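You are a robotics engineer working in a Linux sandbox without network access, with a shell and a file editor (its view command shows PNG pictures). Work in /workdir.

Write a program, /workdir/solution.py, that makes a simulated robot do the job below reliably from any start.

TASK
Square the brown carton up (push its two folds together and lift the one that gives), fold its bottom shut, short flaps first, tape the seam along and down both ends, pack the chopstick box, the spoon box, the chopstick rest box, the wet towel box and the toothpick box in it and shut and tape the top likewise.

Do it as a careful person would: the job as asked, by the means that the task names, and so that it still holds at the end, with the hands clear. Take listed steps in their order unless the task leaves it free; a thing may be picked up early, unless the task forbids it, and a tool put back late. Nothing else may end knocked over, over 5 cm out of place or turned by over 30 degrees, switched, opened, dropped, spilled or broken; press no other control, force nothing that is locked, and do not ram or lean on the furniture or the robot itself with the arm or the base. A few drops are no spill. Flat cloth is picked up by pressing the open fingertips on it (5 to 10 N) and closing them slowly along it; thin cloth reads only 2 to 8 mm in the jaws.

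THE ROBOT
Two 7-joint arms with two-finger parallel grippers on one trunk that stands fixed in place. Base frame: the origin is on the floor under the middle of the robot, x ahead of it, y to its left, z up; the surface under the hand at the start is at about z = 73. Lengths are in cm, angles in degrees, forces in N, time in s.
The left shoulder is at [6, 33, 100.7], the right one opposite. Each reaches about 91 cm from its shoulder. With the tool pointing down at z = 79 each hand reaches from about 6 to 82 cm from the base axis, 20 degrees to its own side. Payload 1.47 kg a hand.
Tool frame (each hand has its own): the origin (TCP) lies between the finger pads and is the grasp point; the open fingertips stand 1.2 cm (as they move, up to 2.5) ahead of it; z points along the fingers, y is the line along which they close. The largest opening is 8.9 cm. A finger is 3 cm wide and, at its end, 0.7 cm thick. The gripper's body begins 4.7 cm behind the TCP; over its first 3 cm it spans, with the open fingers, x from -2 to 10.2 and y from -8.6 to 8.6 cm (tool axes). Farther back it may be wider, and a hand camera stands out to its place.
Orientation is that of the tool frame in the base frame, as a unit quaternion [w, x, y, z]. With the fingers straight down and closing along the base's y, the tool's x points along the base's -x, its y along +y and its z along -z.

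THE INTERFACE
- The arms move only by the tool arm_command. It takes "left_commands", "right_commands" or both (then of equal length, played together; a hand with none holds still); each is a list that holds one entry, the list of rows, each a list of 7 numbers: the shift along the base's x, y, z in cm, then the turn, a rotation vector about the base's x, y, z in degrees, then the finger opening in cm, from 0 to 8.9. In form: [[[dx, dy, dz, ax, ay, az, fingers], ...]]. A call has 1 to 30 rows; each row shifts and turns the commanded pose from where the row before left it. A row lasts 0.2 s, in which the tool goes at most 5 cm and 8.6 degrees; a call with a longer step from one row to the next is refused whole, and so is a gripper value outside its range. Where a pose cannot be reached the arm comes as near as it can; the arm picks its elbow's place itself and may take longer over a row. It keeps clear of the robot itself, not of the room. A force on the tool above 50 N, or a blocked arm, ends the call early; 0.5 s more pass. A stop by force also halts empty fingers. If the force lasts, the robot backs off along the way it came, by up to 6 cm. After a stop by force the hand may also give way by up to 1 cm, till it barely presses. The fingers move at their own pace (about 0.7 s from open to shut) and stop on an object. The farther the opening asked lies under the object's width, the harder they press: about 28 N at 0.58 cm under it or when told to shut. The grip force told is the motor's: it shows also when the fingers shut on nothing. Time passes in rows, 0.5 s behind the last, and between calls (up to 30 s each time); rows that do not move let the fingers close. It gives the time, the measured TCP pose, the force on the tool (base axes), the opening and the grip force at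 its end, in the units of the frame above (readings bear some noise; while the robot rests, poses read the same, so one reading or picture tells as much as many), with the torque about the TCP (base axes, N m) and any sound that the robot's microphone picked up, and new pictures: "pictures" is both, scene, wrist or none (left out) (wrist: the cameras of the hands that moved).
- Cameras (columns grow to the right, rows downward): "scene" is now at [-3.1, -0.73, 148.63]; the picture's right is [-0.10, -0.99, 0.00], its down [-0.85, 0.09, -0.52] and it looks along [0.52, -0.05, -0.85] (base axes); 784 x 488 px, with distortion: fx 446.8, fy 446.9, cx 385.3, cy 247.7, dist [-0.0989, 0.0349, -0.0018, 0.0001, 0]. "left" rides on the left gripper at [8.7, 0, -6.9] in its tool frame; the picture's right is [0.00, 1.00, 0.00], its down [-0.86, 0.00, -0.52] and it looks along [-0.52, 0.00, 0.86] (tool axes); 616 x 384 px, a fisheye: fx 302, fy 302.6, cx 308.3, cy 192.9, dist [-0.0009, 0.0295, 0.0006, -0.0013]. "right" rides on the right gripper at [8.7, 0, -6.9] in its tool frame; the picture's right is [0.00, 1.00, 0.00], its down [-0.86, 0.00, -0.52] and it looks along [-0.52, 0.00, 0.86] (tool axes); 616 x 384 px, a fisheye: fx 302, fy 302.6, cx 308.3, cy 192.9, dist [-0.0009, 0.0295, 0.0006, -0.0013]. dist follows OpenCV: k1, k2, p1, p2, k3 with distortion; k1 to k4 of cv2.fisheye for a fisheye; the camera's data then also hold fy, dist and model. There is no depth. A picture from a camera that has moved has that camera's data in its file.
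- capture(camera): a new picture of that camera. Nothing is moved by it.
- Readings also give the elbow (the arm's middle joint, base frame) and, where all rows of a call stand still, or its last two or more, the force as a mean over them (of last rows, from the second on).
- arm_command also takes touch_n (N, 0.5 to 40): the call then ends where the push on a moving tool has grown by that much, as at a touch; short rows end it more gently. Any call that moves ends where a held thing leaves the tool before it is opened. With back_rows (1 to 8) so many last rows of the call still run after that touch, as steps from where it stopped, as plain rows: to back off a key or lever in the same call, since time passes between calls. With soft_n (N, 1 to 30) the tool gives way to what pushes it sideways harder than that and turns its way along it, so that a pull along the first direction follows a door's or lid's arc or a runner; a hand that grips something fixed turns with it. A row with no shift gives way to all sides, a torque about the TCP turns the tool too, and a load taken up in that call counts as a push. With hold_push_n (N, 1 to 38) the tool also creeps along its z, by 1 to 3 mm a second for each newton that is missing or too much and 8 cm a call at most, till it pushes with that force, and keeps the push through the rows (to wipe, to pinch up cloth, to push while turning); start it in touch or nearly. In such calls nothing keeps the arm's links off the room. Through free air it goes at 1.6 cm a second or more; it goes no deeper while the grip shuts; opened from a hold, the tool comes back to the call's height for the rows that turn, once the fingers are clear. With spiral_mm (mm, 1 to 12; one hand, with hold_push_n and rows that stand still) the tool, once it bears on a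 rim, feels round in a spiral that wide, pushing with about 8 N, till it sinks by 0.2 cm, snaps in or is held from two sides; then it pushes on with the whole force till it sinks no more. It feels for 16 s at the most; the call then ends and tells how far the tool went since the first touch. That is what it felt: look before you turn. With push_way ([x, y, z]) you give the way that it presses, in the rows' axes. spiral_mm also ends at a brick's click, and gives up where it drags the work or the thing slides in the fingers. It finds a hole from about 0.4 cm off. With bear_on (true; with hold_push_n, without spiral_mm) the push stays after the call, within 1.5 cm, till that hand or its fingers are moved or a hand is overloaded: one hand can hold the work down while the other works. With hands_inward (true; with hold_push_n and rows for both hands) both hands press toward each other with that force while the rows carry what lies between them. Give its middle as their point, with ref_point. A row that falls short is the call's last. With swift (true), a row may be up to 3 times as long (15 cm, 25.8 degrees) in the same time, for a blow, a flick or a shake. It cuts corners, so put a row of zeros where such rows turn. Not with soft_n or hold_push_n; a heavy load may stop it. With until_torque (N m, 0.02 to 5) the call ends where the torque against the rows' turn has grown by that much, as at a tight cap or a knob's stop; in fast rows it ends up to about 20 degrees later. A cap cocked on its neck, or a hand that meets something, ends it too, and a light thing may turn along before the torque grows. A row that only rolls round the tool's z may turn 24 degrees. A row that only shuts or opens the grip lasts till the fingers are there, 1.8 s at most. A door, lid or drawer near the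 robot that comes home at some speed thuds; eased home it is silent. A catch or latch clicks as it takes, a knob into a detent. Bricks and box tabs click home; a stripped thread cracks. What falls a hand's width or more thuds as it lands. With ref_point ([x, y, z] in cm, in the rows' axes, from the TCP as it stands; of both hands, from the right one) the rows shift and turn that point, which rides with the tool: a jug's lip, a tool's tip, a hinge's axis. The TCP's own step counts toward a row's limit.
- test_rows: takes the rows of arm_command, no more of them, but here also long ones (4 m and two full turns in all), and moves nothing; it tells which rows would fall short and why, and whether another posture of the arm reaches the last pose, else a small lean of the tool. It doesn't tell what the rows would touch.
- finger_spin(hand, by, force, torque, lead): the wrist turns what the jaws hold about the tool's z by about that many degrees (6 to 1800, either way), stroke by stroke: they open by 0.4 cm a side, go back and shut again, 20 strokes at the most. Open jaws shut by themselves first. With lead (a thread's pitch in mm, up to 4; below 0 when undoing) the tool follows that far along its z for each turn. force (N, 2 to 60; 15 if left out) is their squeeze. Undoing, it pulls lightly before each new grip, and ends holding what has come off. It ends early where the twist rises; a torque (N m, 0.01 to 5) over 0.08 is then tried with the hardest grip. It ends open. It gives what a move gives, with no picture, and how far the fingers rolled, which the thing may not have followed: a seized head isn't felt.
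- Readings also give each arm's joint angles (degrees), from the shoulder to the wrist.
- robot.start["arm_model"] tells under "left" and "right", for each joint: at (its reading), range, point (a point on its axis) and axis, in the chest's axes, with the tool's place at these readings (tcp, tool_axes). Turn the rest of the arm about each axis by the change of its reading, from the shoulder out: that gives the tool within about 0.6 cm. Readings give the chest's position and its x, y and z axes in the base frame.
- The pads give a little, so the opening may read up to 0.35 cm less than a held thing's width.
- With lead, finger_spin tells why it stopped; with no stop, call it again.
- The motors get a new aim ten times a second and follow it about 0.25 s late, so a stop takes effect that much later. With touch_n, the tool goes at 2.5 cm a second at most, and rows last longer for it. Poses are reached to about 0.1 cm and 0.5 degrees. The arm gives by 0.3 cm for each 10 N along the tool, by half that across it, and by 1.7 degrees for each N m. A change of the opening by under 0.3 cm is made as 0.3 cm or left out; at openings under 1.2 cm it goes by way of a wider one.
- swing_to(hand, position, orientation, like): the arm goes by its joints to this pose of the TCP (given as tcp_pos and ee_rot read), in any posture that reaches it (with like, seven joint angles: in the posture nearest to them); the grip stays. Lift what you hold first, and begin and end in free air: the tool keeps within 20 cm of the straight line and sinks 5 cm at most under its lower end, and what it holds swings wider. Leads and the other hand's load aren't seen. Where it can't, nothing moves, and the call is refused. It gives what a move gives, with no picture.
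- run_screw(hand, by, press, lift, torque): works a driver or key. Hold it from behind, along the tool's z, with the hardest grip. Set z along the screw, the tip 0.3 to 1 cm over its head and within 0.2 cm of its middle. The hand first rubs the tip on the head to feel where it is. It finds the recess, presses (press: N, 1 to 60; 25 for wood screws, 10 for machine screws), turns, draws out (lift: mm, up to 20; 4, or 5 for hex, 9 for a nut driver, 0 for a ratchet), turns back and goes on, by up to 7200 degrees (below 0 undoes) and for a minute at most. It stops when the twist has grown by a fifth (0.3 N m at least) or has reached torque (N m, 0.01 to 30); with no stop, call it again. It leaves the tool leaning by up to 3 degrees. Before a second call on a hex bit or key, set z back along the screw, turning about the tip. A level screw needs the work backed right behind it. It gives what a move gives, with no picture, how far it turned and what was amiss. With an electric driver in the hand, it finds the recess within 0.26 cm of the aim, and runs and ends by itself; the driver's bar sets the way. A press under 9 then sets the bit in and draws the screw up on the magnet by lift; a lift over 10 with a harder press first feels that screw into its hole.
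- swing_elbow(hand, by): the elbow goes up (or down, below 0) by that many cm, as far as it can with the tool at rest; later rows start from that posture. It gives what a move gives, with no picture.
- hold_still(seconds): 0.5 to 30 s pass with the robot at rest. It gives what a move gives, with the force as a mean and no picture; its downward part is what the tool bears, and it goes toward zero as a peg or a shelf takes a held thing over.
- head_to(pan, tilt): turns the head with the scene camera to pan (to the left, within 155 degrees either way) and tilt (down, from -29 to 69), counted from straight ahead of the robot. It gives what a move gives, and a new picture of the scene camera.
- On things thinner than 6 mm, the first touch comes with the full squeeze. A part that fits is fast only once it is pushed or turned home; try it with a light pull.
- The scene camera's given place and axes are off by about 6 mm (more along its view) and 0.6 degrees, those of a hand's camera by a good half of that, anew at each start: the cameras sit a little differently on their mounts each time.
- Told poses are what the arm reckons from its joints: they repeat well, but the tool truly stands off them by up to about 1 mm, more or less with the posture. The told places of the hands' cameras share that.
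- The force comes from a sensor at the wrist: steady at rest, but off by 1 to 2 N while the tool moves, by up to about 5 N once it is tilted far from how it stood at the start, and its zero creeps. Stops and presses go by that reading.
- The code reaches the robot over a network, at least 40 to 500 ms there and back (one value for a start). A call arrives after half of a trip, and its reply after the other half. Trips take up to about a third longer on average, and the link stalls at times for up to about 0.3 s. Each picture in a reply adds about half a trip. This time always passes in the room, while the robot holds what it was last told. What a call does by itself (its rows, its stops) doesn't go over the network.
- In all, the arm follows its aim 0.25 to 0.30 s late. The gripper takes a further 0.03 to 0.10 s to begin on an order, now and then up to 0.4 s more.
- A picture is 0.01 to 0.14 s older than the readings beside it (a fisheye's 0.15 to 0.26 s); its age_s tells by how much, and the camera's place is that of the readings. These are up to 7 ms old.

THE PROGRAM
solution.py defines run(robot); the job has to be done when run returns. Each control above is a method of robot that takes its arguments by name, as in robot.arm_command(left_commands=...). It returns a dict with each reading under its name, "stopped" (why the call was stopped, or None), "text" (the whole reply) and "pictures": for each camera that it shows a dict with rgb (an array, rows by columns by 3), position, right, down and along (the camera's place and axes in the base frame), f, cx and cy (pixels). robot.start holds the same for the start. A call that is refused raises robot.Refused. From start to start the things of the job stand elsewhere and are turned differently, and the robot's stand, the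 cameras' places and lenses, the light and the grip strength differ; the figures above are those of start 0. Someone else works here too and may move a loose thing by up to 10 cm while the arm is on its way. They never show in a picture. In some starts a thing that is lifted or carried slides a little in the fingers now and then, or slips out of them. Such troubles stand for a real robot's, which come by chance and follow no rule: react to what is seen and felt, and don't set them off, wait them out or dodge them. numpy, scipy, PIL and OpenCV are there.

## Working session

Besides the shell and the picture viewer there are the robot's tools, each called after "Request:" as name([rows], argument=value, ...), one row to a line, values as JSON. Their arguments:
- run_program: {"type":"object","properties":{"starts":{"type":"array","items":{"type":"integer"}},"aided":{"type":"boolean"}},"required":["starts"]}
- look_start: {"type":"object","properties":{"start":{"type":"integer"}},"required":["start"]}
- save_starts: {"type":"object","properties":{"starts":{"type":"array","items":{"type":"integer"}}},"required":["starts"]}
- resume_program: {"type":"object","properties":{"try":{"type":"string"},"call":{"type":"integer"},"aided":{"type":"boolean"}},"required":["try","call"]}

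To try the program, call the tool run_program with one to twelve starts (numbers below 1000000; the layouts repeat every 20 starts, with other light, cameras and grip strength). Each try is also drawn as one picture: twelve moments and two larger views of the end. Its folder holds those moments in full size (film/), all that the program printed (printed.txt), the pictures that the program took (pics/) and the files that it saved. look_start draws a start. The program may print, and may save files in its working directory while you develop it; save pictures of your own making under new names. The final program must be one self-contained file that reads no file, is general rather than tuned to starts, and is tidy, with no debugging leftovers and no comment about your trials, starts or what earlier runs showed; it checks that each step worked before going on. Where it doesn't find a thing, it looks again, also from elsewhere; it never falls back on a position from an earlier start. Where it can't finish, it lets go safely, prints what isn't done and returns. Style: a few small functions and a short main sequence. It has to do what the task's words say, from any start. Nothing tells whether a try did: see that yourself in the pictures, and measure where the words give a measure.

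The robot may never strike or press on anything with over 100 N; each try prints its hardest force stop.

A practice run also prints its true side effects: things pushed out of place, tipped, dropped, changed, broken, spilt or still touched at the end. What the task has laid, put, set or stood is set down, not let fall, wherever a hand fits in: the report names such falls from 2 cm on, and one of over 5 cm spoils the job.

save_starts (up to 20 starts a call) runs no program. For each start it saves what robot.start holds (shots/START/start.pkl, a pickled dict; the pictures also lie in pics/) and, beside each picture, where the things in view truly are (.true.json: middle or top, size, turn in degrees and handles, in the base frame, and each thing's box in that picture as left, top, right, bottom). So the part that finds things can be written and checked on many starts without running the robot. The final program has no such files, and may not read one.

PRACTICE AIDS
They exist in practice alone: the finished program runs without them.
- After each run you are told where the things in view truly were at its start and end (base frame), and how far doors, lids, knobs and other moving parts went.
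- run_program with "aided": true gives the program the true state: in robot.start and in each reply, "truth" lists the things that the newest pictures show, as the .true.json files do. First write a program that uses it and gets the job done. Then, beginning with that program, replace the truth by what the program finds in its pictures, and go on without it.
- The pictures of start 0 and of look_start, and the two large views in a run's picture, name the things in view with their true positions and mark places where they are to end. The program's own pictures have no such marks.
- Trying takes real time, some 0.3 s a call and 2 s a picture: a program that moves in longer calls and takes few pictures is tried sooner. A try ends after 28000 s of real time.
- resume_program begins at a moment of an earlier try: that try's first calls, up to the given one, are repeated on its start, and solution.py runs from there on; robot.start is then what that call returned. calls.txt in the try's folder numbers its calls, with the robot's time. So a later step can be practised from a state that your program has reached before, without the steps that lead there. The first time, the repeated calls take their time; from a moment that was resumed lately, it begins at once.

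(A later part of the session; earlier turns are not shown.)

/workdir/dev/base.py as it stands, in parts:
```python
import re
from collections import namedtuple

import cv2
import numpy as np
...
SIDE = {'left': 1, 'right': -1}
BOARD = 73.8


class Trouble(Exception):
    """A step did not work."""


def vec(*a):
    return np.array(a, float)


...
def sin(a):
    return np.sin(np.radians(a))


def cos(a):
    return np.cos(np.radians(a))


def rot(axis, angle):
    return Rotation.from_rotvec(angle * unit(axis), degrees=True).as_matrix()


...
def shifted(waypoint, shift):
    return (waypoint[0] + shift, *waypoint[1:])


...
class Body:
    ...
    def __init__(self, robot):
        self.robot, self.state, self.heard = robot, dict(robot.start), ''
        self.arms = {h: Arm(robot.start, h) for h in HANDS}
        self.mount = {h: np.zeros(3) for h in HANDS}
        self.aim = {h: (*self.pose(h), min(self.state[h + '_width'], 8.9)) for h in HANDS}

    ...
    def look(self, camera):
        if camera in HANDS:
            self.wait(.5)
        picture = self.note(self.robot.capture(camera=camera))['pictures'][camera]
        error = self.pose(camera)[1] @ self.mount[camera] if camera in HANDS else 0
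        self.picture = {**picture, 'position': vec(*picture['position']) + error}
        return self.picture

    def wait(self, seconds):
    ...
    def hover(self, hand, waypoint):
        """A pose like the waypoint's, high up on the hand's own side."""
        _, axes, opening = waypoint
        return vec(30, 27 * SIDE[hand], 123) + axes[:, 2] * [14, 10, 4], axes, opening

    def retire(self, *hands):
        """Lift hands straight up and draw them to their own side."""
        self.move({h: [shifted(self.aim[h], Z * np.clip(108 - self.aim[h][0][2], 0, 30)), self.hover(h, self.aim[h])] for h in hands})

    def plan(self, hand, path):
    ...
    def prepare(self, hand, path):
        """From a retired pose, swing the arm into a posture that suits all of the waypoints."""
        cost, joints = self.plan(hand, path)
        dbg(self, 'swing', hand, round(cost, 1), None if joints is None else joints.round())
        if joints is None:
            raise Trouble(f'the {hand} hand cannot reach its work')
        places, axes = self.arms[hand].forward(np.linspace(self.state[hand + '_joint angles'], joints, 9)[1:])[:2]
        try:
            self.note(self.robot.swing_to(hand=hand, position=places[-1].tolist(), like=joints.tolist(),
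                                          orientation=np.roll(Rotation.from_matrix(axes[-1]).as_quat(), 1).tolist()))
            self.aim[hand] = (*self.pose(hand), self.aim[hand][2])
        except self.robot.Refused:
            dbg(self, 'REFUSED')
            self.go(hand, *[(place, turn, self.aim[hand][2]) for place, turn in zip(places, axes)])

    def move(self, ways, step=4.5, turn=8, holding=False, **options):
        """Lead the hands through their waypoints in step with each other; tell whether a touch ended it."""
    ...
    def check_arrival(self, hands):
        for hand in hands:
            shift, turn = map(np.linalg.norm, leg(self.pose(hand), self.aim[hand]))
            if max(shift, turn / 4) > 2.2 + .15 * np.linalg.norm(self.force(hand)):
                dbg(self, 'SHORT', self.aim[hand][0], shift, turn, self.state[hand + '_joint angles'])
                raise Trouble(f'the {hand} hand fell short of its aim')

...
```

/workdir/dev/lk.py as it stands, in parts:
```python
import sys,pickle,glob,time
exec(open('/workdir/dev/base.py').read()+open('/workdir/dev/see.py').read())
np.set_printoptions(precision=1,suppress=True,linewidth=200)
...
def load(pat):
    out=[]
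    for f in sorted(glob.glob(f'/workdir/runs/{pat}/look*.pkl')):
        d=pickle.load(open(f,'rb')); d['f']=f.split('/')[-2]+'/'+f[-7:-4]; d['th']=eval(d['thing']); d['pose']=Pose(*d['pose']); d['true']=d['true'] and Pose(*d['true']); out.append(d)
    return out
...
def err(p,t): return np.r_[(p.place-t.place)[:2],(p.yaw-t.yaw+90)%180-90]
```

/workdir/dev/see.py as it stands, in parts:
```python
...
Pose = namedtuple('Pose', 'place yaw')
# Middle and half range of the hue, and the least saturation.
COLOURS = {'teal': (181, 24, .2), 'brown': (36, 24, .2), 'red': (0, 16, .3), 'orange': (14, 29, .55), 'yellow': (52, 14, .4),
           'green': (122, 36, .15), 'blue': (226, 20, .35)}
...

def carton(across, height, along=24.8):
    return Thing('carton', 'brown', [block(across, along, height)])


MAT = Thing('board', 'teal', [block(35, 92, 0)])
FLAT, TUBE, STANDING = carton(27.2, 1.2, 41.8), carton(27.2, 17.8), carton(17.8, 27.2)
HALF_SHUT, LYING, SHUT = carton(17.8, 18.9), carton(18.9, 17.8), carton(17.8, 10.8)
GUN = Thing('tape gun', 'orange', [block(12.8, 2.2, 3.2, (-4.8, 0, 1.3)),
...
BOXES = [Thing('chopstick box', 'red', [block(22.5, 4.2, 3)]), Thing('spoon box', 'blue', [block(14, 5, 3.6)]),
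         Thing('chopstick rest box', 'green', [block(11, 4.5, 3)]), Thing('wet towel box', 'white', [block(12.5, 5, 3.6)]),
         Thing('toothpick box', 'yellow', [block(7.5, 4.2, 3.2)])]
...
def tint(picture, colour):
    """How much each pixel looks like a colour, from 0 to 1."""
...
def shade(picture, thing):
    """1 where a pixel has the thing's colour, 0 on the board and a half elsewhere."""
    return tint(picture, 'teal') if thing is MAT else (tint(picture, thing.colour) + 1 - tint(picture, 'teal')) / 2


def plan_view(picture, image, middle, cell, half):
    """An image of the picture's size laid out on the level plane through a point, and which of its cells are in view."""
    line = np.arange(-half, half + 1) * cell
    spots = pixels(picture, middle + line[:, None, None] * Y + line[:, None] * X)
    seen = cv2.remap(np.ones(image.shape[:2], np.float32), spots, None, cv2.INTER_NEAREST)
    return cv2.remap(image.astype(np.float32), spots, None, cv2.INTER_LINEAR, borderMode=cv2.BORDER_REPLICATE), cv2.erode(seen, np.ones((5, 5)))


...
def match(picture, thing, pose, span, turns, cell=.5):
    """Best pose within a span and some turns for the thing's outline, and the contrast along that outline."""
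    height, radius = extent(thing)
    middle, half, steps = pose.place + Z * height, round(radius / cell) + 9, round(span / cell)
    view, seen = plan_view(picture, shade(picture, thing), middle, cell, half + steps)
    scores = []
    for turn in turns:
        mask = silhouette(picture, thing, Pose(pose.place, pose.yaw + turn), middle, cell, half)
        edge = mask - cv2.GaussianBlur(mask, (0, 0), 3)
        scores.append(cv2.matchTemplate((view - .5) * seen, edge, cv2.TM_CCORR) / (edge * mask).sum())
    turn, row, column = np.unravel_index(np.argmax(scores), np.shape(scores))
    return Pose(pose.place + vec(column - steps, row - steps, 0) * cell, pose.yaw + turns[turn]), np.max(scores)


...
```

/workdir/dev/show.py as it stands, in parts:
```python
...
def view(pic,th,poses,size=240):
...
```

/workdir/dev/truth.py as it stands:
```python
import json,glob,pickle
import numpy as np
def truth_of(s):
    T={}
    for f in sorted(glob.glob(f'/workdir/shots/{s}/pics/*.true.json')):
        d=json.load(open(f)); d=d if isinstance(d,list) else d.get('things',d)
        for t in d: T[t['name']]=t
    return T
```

View /workdir/v/a.png

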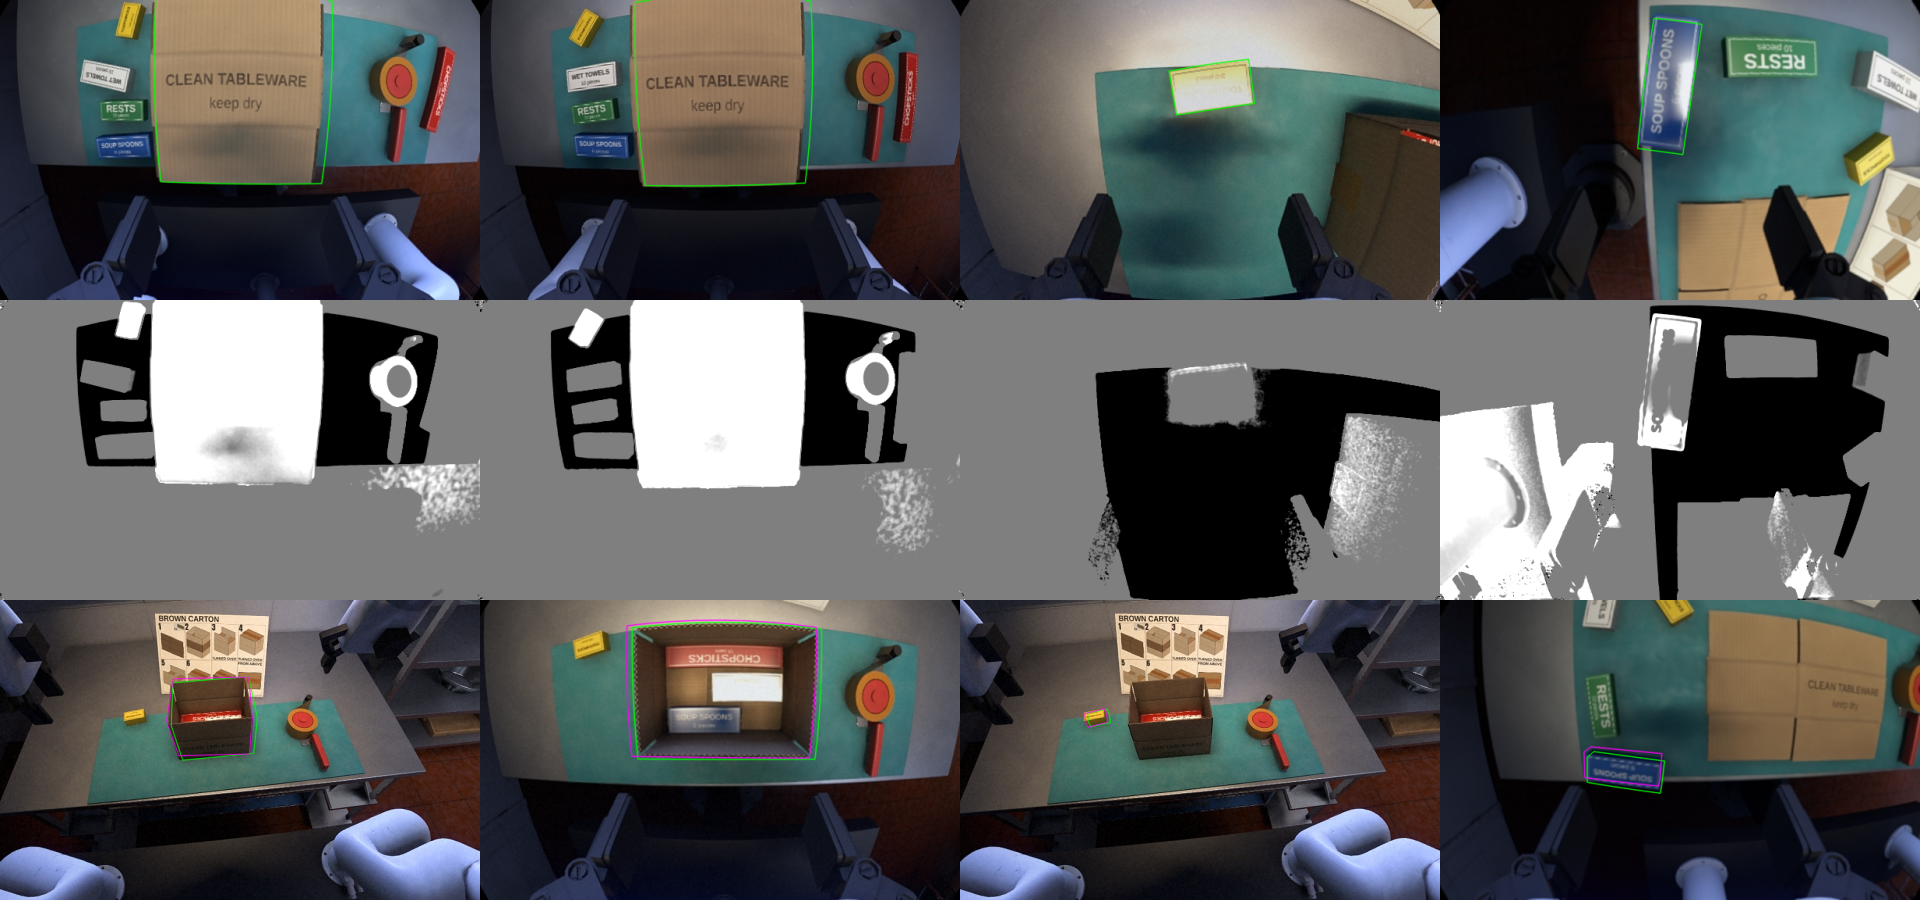

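```bash
cd /workdir; python - <<'E'
s=open('/workdir/dev/see.py').read()
s=s.replace('''    view, seen = plan_view(picture, shade(picture, thing), middle, cell, half + steps)
    scores = []''','''    view, seen = plan_view(picture, shade(picture, thing), middle, cell, half + steps)
    colour, scores = plan_view(picture, tint(picture, thing.colour), middle, cell, half + steps)[0] * seen, []''')
s=s.replace('''        scores.append(cv2.matchTemplate((view - .5) * seen, edge, cv2.TM_CCORR) / (edge * mask).sum())
''','''        fill = cv2.matchTemplate(colour, mask, cv2.TM_CCORR) / mask.sum()
        scores.append(cv2.matchTemplate((view - .5) * seen, edge, cv2.TM_CCORR) / (edge * mask).sum() * np.clip(.3 + fill, 0, 1))
    match.scores = np.array(scores)
''')
s=s.replace("def carton(across, height, along=24.8):","def carton(across, height, along=24.2):")
s=s.replace("carton(27.2, 1.2, 41.8), carton(27.2, 17.8), carton(17.8, 27.2)","carton(27.2, .9, 41), carton(27.2, 17.6), carton(17.6, 27.2)")
s=s.replace("carton(17.8, 18.9), carton(18.9, 17.8), carton(17.8, 10.8)","carton(17.6, 18.7), carton(18.7, 17.6), carton(17.6, 10.3)")
s=s.replace("'brown': (36, 24, .2)","'brown': (36, 19, .2)")
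open('/workdir/dev/see.py','w').write(s)
E
cat > /tmp/a.py <<'E'
import sys; sys.path.insert(0,'/workdir/dev')
exec(open('/workdir/dev/lk.py').read())
from truth import truth_of
t0=time.time()
for s in range(20):
    st=pickle.load(open(f'/workdir/shots/{s}/start.pkl','rb')); P=st['pictures']['scene']; T=truth_of(s)
    mat,q=match(P,MAT,Pose(vec(50,0,BOARD),0),25,np.arange(-6,7,3),1); o='%2d %.2f'%(s,q)
    for th in BOXES:
        p,q=match(P,th,mat,52,np.arange(-90,90,10),.6); S=match.scores.max(0); n=len(S)//2
        t=T.get(th.name); yy,xx=np.mgrid[-n:n+1,-n:n+1]*.6
        if t:
            d=np.hypot(xx+mat.place[0]-t['centre'][0],yy+mat.place[1]-t['centre'][1]); o+=' | %.2f/%.2f %4.1f'%(S[d<2.5].max(),S[d>size0(th)].max() if 0 else S[d>np.ptp(th.parts[0][:,0])*.8+2].max(),np.linalg.norm((p.place-t['centre'])[:2]))
        else: o+=' |  -- /%.2f     '%q
    print(o)
print(time.time()-t0)
E
python /tmp/a.py
```

```text
 0 0.48 | 0.54/0.19  0.7 | 0.63/0.30  0.9 | 0.40/0.09  1.1 | 0.32/0.23  1.0 | 0.54/0.09  1.5
 1 0.45 | 0.41/0.25  2.0 | 0.64/0.21  0.8 | 0.47/0.08  2.4 | 0.33/0.21  1.6 | 0.52/0.10  1.2
 2 0.43 | 0.55/0.18  0.9 | 0.67/0.25  0.8 | 0.38/0.09  2.2 | 0.46/0.27  0.6 | 0.49/0.10  1.3
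 3 0.40 | 0.56/0.33  1.8 | 0.59/0.22  1.1 | 0.58/0.12  0.3 | 0.34/0.23  1.5 | 0.48/0.09  1.1
 4 0.52 | 0.47/0.17  0.4 | 0.70/0.33  0.6 | 0.67/0.10  0.6 | 0.42/0.31  0.5 | 0.48/0.16  1.2
 5 0.30 | 0.59/0.21  1.1 | 0.51/0.27  2.1 | 0.44/0.19  1.8 | 0.40/0.33  0.7 | 0.50/0.09  0.9
 6 0.45 | 0.55/0.29  0.5 | 0.39/0.27  1.0 | 0.61/0.10  2.2 | 0.35/0.28  1.0 | 0.60/0.14  0.8
 7 0.48 | 0.48/0.25  0.5 | 0.46/0.19  0.5 | 0.64/0.11  0.8 | 0.51/0.24  0.4 | 0.44/0.11  0.9
 8 0.44 | 0.62/0.15  0.8 | 0.48/0.18  0.8 | 0.55/0.10  0.5 | 0.63/0.32  1.3 | 0.58/0.15  1.4
 9 0.46 | 0.52/0.17  1.6 | 0.41/0.28  1.7 | 0.70/0.10  2.5 | 0.15/0.28 51.3 | 0.55/0.17  1.4
10 0.46 | 0.49/0.19  1.4 | 0.48/0.24  0.9 | 0.56/0.08  2.1 | 0.41/0.23  0.9 | 0.52/0.09  1.0
11 0.37 | 0.62/0.21  1.1 | 0.46/0.22  0.7 | 0.56/0.08  0.4 | 0.47/0.30  0.5 | 0.58/0.09  0.7
12 0.44 | 0.56/0.18  1.3 | 0.63/0.23  1.6 | 0.58/0.09  1.9 | 0.37/0.25  2.5 | 0.50/0.09  1.3
13 0.49 | 0.52/0.13  1.4 | 0.66/0.29  1.3 | 0.51/0.09  1.4 | 0.18/0.22 31.8 | 0.51/0.10  1.3
14 0.42 | 0.49/0.40  1.2 | 0.57/0.24  1.6 | 0.49/0.08  1.9 | 0.43/0.29  1.8 | 0.52/0.09  1.3
15 0.30 | 0.61/0.39  0.7 | 0.53/0.24  0.7 | 0.68/0.11  1.0 | 0.38/0.24  0.8 | 0.53/0.09  0.3
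16 0.40 | 0.48/0.20  2.2 | 0.51/0.27  1.0 | 0.66/0.09  1.3 | 0.33/0.27  1.7 | 0.64/0.14  1.0
17 0.32 | 0.56/0.15  1.6 | 0.16/0.25 31.9 | 0.60/0.09  2.2 | 0.59/0.32  1.8 | 0.48/0.11  2.7
18 0.40 | 0.47/0.27  2.2 | 0.68/0.24  1.0 | 0.38/0.07  1.6 | 0.22/0.21  1.9 | 0.39/0.11  1.6
19 0.45 | 0.53/0.31  0.8 | 0.63/0.24  0.9 | 0.60/0.09  1.3 | 0.15/0.21 47.6 | 0.54/0.10  0.8
6.055428981781006
```

```bash
cd /workdir; mkdir -p dev/v034 && cp dev/*.py dev/v034/; python - <<'E'
s=open('/workdir/dev/base.py').read()
s=s.replace("from collections import namedtuple\n","from collections import namedtuple\nfrom contextlib import suppress\n")
s=s.replace("BOARD = 73.8\n","BOARD = 73.8\nSHOULDER = {hand: np.array([6, 33 * side, 100.7]) for hand, side in SIDE.items()}\n")
s=s.replace('''        self.picture = {**picture, 'position': vec(*picture['position']) + error}
        return self.picture
''','''        self.seen[camera] = {**picture, 'position': vec(*picture['position']) + error}
        return self.seen[camera]
''')
s=s.replace("self.robot, self.state, self.heard = robot, dict(robot.start), ''","self.robot, self.state, self.heard, self.seen = robot, dict(robot.start), '', {}")
s=s.replace('''        """Lift hands straight up and draw them to their own side."""
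        self.move({h: [shifted(self.aim[h], Z * np.clip(108 - self.aim[h][0][2], 0, 30)), self.hover(h, self.aim[h])] for h in hands})
''','''        """Lift hands straight up and draw them to their own side, as far as their joints allow."""
        with suppress(OutOfReach):
            self.move({h: [shifted(self.aim[h], Z * np.clip(108 - self.aim[h][0][2], 0, 30)), self.hover(h, self.aim[h])] for h in hands})
''')
s=s.replace('''    """A step did not work."""
''','''    """A step did not work."""


class OutOfReach(Trouble):
    """An arm cannot take a pose."""
''')
s=s.replace("raise Trouble(f'the {hand} hand cannot reach its work')","raise OutOfReach(f'the {hand} hand cannot reach its work')")
s=s.replace("raise Trouble(f'the {hand} hand fell short of its aim')","raise OutOfReach(f'the {hand} hand fell short of its aim')")
open('/workdir/dev/base.py','w').write(s)
E
cat > dev/see.py <<'E'


Thing = namedtuple('Thing', 'name colour parts')
Pose = namedtuple('Pose', 'place yaw thing', defaults=[None])
# Middle and half range of the hue, and the least saturation.
COLOURS = {'teal': (181, 24, .2), 'brown': (36, 19, .2), 'red': (0, 16, .3), 'orange': (14, 29, .5), 'yellow': (52, 14, .4),
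           'green': (122, 36, .15), 'blue': (226, 20, .35)}


def block(x, y, z, foot=(0, 0, 0)):
    return np.array([(a * x / 2, b * y / 2, c) for a in (-1, 1) for b in (-1, 1) for c in (0, z)]) + foot


def carton(across, height, along=24.2):
    return Thing('carton', 'brown', [block(across, along, height)])


def tape_gun(roll, pitch=0):
    """Handle and reel of the gun, lying on the board in some attitude."""
    reel = np.array([(7.6 + 5.3 * cos(a), 2.6 + 5.3 * sin(a), z) for a in range(0, 360, 15) for z in (-2.5, 2.5)])
    parts = [part @ (rot(Y, -pitch) @ rot(X, roll)).T for part in (block(12.8, 2.2, 3.2, (-4.8, 0, -1.6)), reel)]
    return Thing('tape gun', 'orange', [part - Z * (parts[1][:, 2].min() - .5 * abs(cos(roll))) for part in parts])


MAT = Thing('board', 'teal', [block(35, 92, 0)])
FLAT, TUBE, STANDING = carton(27.2, .9, 41), carton(27.2, 17.6), carton(17.6, 27.2)
HALF_SHUT, LYING, SHUT = carton(17.6, 18.7), carton(18.7, 17.6), carton(17.6, 10.3)
GUN, GUN_OVER = tape_gun(0), tape_gun(180)
GUNS = [GUN, GUN_OVER, tape_gun(90, 5), tape_gun(-90, 21)]
BOXES = [Thing('chopstick box', 'red', [block(22.5, 4.2, 3)]), Thing('spoon box', 'blue', [block(14, 5, 3.6)]),
         Thing('chopstick rest box', 'green', [block(11, 4.5, 3)]), Thing('wet towel box', 'white', [block(12.5, 5, 3.6)]),
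         Thing('toothpick box', 'yellow', [block(7.5, 4.2, 3.2)])]


def size(thing):
    return np.ptp(thing.parts[0], axis=0)


def corners(pose):
    return pose.place + np.concatenate(pose.thing.parts) @ rot(Z, pose.yaw).T


def pixels(picture, points):
    """Where points of the base frame show in a picture; -1 where they do not."""
    q = (points - picture['position']) @ np.transpose([picture['right'], picture['down'], picture['along']])
    k, ahead = picture.get('dist', np.zeros(5)), q[..., 2:] > .3 * np.linalg.norm(q, axis=-1, keepdims=True)
    spot = q[..., :2] / np.where(ahead, q[..., 2:], 1)
    r = np.linalg.norm(spot, axis=-1, keepdims=True) + 1e-9
    if picture.get('model') == 'fisheye':
        spot *= np.arctan(r) / r * np.polyval([*k[::-1], 1], np.arctan(r) ** 2)
    else:
        spot = spot * np.polyval([k[4], k[1], k[0], 1], r * r) + 2 * spot * (spot @ [[k[3]], [k[2]]]) + r * r * [k[3], k[2]]
    spot = spot * [picture['f'], picture.get('fy', picture['f'])] + [picture['cx'], picture['cy']]
    return np.where(ahead, spot, -1).astype(np.float32)


def blur(image, width):
    return cv2.GaussianBlur(np.float32(image), (0, 0), width)


def tint(picture, colour):
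    """How much each pixel looks like a colour, from 0 to 1."""
    hue, saturation, value = cv2.split(cv2.cvtColor(blur(picture['rgb'], .7), cv2.COLOR_RGB2HSV))
    if colour == 'white':
        teal = tint(picture, 'teal') * value
        board = (blur(teal * value, 20) + 255) / (blur(teal, 20) + 1)
        return np.clip((value / board - 1.15) / .35, 0, 1) * np.clip((.38 - saturation) / .1, 0, 1)
    middle, spread, least = COLOURS[colour]
    return np.clip((spread - abs((hue - middle + 180) % 360 - 180)) / 8 + .5, 0, 1) * np.clip((saturation - least) / .12 + .5, 0, 1)


def plan_view(picture, colour, middle, cell, half):
    """The picture laid out on the level plane through a point: the colour's tint, a shade that is 1 for the colour,
    0 for the board and a half for all else, and which cells are in view."""
    own = tint(picture, colour)
    layers = np.dstack([own, own if colour == 'teal' else (own + 1 - tint(picture, 'teal')) / 2, np.ones_like(own)])
    line = np.arange(-half, half + 1) * cell
    spots = pixels(picture, middle + line[:, None, None] * Y + line[:, None] * X)
    own, shade, seen = cv2.split(cv2.remap(np.float32(layers), spots, None, cv2.INTER_LINEAR))
    return own, shade, cv2.erode(seen, np.ones((5, 5)))


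def silhouette(picture, pose, middle, cell, half):
    """The cells of a plan view that a thing covers."""
    mask, eye = np.zeros((2 * half + 1,) * 2, np.uint8), picture['position'] - middle
    for part in pose.thing.parts:
        rays = pose.place + part @ rot(Z, pose.yaw).T - picture['position']
        outline = cv2.convexHull(np.float32((eye - rays * eye[2] / rays[:, 2:])[:, :2] / cell + half))
        cv2.fillConvexPoly(mask, np.int32(outline * 16), 1, cv2.LINE_8, 4)
    return np.float32(mask)


def bounds(things, place):
    """The point above a place at the height of the things' top, and a radius that holds their silhouettes."""
    points = np.concatenate([part for thing in things for part in thing.parts])
    return place + Z * points[:, 2].max(), 1.3 * np.linalg.norm(points, axis=1).max()


def match(picture, things, around, span, turns, cell=.5):
    """The pose within a span, among some attitudes and turns, whose silhouette stands out best, and its score."""
    middle, radius = bounds(things, around.place)
    half, steps = round(radius / cell) + 9, round(span / cell)
    own, shade, seen = plan_view(picture, things[0].colour, middle, cell, half + steps)
    poses, scores = [Pose(around.place, around.yaw + turn, thing) for thing in things for turn in turns], []
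    for pose in poses:
        mask = silhouette(picture, pose, middle, cell, half)
        edge = mask - blur(mask, 3)
        fill = cv2.matchTemplate(own, mask, cv2.TM_CCORR) / mask.sum()
        scores.append(cv2.matchTemplate((shade - .5) * seen, edge, cv2.TM_CCORR) / (edge * mask).sum() * np.clip(.3 + fill, 0, 1))
    best, row, column = np.unravel_index(np.argmax(scores), np.shape(scores))
    return poses[best]._replace(place=around.place + vec(column - steps, row - steps, 0) * cell), np.max(scores)


def fit(picture, pose, cell=.1):
    """Fit a thing's outline, which may swell or shrink, to the edges near it; return the pose and a quality from 0 to 1."""
    for window in (16, 10):
        middle, radius = bounds([pose.thing], pose.place)
        half, offsets = round(radius / cell) + 20, np.arange(-window, window + 1)
        own, shade, seen = plan_view(picture, pose.thing.colour, middle, cell, half)
        mask = silhouette(picture, pose, middle, cell, half)
        rim = np.concatenate(cv2.findContours(np.uint8(mask), cv2.RETR_EXTERNAL, cv2.CHAIN_APPROX_NONE)[0])[::3, 0]
        normals = -np.dstack(np.gradient(blur(mask, 4))[::-1])[rim[:, 1], rim[:, 0]]
        normals /= np.linalg.norm(normals, axis=1, keepdims=True) + 1e-9
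        rays, arms = np.float32(rim[:, None] + offsets[:, None] * normals[:, None]), (rim - half) * cell
        profiles = cv2.remap(blur(shade, 1.5), rays, None, cv2.INTER_LINEAR)
        drops = (profiles[:, :-4] - profiles[:, 4:]) * cv2.remap(seen, rays, None, cv2.INTER_NEAREST)[:, 4:]
        misses, strength = offsets[2:-2][drops.argmax(1)] * cell, np.clip(drops.max(1) / .3, 0, 1) ** 2
        slopes = np.c_[normals, np.radians(arms[:, 0] * normals[:, 1] - arms[:, 1] * normals[:, 0]), (normals @ rot(Z, pose.yaw)[:2, :2]) ** 2]
        weights = strength
        for tolerance in (1, .7, .5, .3, .2, .2):
            change = np.linalg.solve(slopes.T * weights @ slopes + np.diag([.3, .3, .01, 2, 2]), slopes.T * weights @ misses)
            weights = strength / (1 + ((misses - slopes @ change) / tolerance) ** 4)
        pose = Pose(pose.place + vec(*change[:2], 0), pose.yaw + change[2], pose.thing)
    return pose, weights.mean() * min(1, .3 + np.average(own, weights=mask))
E
cat > /tmp/a.py <<'E'
import sys; sys.path.insert(0,'/workdir/dev')
exec(open('/workdir/dev/lk.py').read())
from truth import truth_of
for s in range(20):
    st=pickle.load(open(f'/workdir/shots/{s}/start.pkl','rb')); P=st['pictures']['scene']; T=truth_of(s)
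    mat,q=match(P,[MAT],Pose(vec(50,0,BOARD),0),25,np.arange(-6,7,3),1); o='%2d %.2f'%(s,q)
    th=BOXES[3]; p,q=match(P,[th],mat,52,np.arange(-90,90,10)); t=T.get(th.name); o+=' white %.2f %.1f'%(q,np.linalg.norm((p.place-t['centre'])[:2]))
    o+=' guns '+' '.join('%.2f'%match(P,[g],Pose(mat.place-Y*30,0),25,np.arange(-180,180,10))[1] for g in GUNS)
    print(o)
L=load('034*'); seen=set(); res={}
for d in L:
    key=(d['f'][:11],d['thing'],tuple(d['pose'].place.round(1)),d['tag'])
    if key in seen: continue
    seen.add(key)
    if d['thing']=='GUN' and d['tag']=='survey' and d['f'][9:] in ('0/006','2/066','2/074','2/075','2/067','2/068','2/069','3/054') or d['f'][9:11]=='2/' and d['thing']=='GUN' and d['t']>1080:
        o=d['f']+' '+d['tag']
        for g in GUNS:
            p,q=match(d['picture'],[g],d['pose'],14,np.arange(-180,180,10)); r,s=fit(d['picture'],p); o+=' | %.2f %.2f %s %.0f'%(q,s,r.place[:2],r.yaw)
        print(o)
    if d['true'] and d['thing']!='MAT':
        pr=Pose(d['true'].place+vec(1.2,-1,0),d['true'].yaw+3)
        p,q=match(d['picture'],[d['th']],pr,12,np.arange(-30,31,5)); r,s=fit(d['picture'],p) if d['tag']=='survey' else (p,0)
        res.setdefault((d['tag'],d['thing']),[]).append((*abs(err(r,d['true'])),q,s))
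np.set_printoptions(precision=2)
for k,v in sorted(res.items()): v=np.array(v); print(k,len(v),'max err',v[:,:3].max(0),'score min/med',v[:,3].min().round(2),np.median(v[:,3]).round(2),'qual',np.sort(v[:,4])[:6])
E
python /tmp/a.py
```

```text
 0 0.48 white 0.37 1.0 guns 0.68 0.54 0.50 0.53
 1 0.45 white 0.32 1.7 guns 0.52 0.39 0.36 0.36
 2 0.43 white 0.48 1.0 guns 0.63 0.54 0.49 0.50
 3 0.40 white 0.32 1.6 guns 0.68 0.58 0.52 0.52
 4 0.52 white 0.44 0.5 guns 0.65 0.53 0.49 0.51
 5 0.30 white 0.35 1.1 guns 0.68 0.56 0.49 0.51
 6 0.45 white 0.31 1.1 guns 0.63 0.51 0.44 0.45
 7 0.48 white 0.49 0.4 guns 0.70 0.58 0.52 0.55
 8 0.44 white 0.62 1.4 guns 0.71 0.56 0.50 0.52
 9 0.46 white 0.20 3.1 guns 0.66 0.52 0.46 0.52
10 0.46 white 0.52 0.6 guns 0.62 0.52 0.49 0.53
11 0.37 white 0.46 0.3 guns 0.62 0.53 0.49 0.50
12 0.44 white 0.57 2.3 guns 0.70 0.58 0.52 0.54
13 0.49 white 0.25 1.4 guns 0.63 0.50 0.45 0.49
14 0.42 white 0.38 1.5 guns 0.65 0.54 0.48 0.49
15 0.30 white 0.36 0.9 guns 0.64 0.54 0.49 0.51
16 0.40 white 0.33 1.8 guns 0.67 0.54 0.49 0.52
17 0.32 white 0.47 2.3 guns 0.65 0.50 0.49 0.51
18 0.40 white 0.23 2.2 guns 0.36 0.29 0.28 0.29
19 0.45 white 0.15 29.7 guns 0.57 0.47 0.44 0.47
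034_start0/006 survey | 0.47 0.71 [ 39.9 -30.4] 0 | 0.34 0.43 [ 39.5 -27.8] 20 | 0.32 0.31 [ 40.2 -30. ] 4 | 0.31 0.37 [ 39.2 -29.9] 4
034_start2/066 find | 0.45 0.38 [ 52.7 -43.3] 55 | 0.38 0.27 [ 50.8 -42.5] 78 | 0.41 0.31 [ 51.6 -41.4] 82 | 0.49 0.48 [ 51. -42.] 79
034_start2/067 survey | 0.35 0.20 [ 55.  -34.4] 62 | 0.34 0.21 [ 52.4 -33.5] 78 | 0.57 0.41 [ 53.  -33.5] 80 | 0.62 0.45 [ 52.9 -34.3] 80
034_start2/068 survey | 0.35 0.31 [ 50.1 -39.7] 84 | 0.30 0.22 [ 47.5 -39.9] 101 | 0.53 0.38 [ 49.8 -39.4] 87 | 0.52 0.33 [ 50.4 -40.3] 90
034_start2/069 survey | 0.36 0.27 [ 50.8 -36.6] 82 | 0.35 0.25 [ 48.1 -36.7] 99 | 0.53 0.35 [ 50.9 -35.4] 86 | 0.53 0.32 [ 50.9 -36.4] 86
034_start2/074 survey | 0.35 0.27 [ 55.5 -34.2] 71 | 0.34 0.24 [ 50.5 -33.5] 89 | 0.57 0.40 [ 53.  -33.5] 81 | 0.63 0.51 [ 52.8 -34.9] 80
034_start2/075 survey | 0.34 0.31 [ 50.1 -39.7] 84 | 0.28 0.22 [ 47.5 -39.7] 101 | 0.60 0.35 [ 50.2 -39.6] 81 | 0.57 0.39 [ 50.3 -40.4] 81
034_start2/076 survey | 0.35 0.31 [ 50.9 -36.7] 82 | 0.32 0.27 [ 48.2 -36.8] 99 | 0.53 0.36 [ 50.8 -36.4] 81 | 0.53 0.36 [ 50.8 -36.9] 82
('find', 'BOXES[0]') 5 max err [1.2 0.5 3. ] score min/med 0.54 0.59 qual [0. 0. 0. 0. 0.]
('find', 'BOXES[1]') 9 max err [ 4.8 13.  27. ] score min/med 0.16 0.7 qual [0. 0. 0. 0. 0. 0.]
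('find', 'BOXES[2]') 2 max err [0.7 1.5 3. ] score min/med 0.51 0.52 qual [0. 0.]
('find', 'BOXES[3]') 2 max err [0.7 1.5 3. ] score min/med 0.31 0.35 qual [0. 0.]
('find', 'BOXES[4]') 2 max err [0.7 1.5 7. ] score min/med 0.51 0.53 qual [0. 0.]
('find', 'FLAT') 7 max err [1.2 1.5 3. ] score min/med 0.65 0.69 qual [0. 0. 0. 0. 0. 0.]
('find', 'HALF_SHUT') 11 max err [2.2 1.  7. ] score min/med 0.27 0.39 qual [0. 0. 0. 0. 0. 0.]
('find', 'LYING') 3 max err [1.2 0.5 2. ] score min/med 0.38 0.43 qual [0. 0. 0.]
('find', 'SHUT') 4 max err [1.7 0.5 3. ] score min/med 0.35 0.45 qual [0. 0. 0. 0.]
('find', 'STANDING') 4 max err [1.2 0.5 8. ] score min/med 0.31 0.34 qual [0. 0. 0. 0.]
('find', 'TUBE') 6 max err [1.7 2.  3. ] score min/med 0.43 0.47 qual [0. 0. 0. 0. 0. 0.]
('find again', 'BOXES[1]') 1 max err [0.2 0.  3. ] score min/med 0.59 0.59 qual [0.]
('find again', 'BOXES[3]') 1 max err [0.3 0.  2. ] score min/med 0.55 0.55 qual [0.]
('survey', 'BOXES[0]') 5 max err [0.2  0.14 0.5 ] score min/med 0.4 0.56 qual [0.83 0.88 0.93 0.95 0.97]
('survey', 'BOXES[1]') 18 max err [11.    8.23 33.16] score min/med 0.11 0.27 qual [0.12 0.34 0.34 0.38 0.39 0.39]
('survey', 'BOXES[2]') 3 max err [0.22 0.11 0.98] score min/med 0.21 0.21 qual [0.35 0.49 0.49]
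('survey', 'BOXES[3]') 2 max err [0.02 0.38 0.2 ] score min/med 0.56 0.66 qual [0.76 0.98]
('survey', 'BOXES[4]') 2 max err [0.76 0.1  5.  ] score min/med 0.09 0.12 qual [0.2  0.41]
('survey', 'FLAT') 7 max err [0.29 0.31 1.54] score min/med 0.46 0.52 qual [0.51 0.51 0.52 0.52 0.53 0.53]
('survey', 'GUN') 14 max err [0.57 0.37 0.83] score min/med 0.39 0.45 qual [0.58 0.6  0.61 0.62 0.62 0.65]
('survey', 'HALF_SHUT') 28 max err [0.19 0.37 0.57] score min/med 0.38 0.47 qual [0.67 0.69 0.71 0.72 0.72 0.74]
('survey', 'LYING') 3 max err [0.15 0.13 0.12] score min/med 0.6 0.63 qual [0.77 0.92 0.92]
('survey', 'SHUT') 10 max err [0.13 0.15 0.61] score min/med 0.46 0.63 qual [0.7  0.7  0.7  0.75 0.81 0.82]
('survey', 'STANDING') 4 max err [0.13 0.09 0.18] score min/med 0.23 0.31 qual [0.64 0.65 0.65 0.7 ]
('survey', 'TUBE') 4 max err [1.6  1.01 0.29] score min/med 0.41 0.43 qual [0.46 0.65 0.66 0.73]
```

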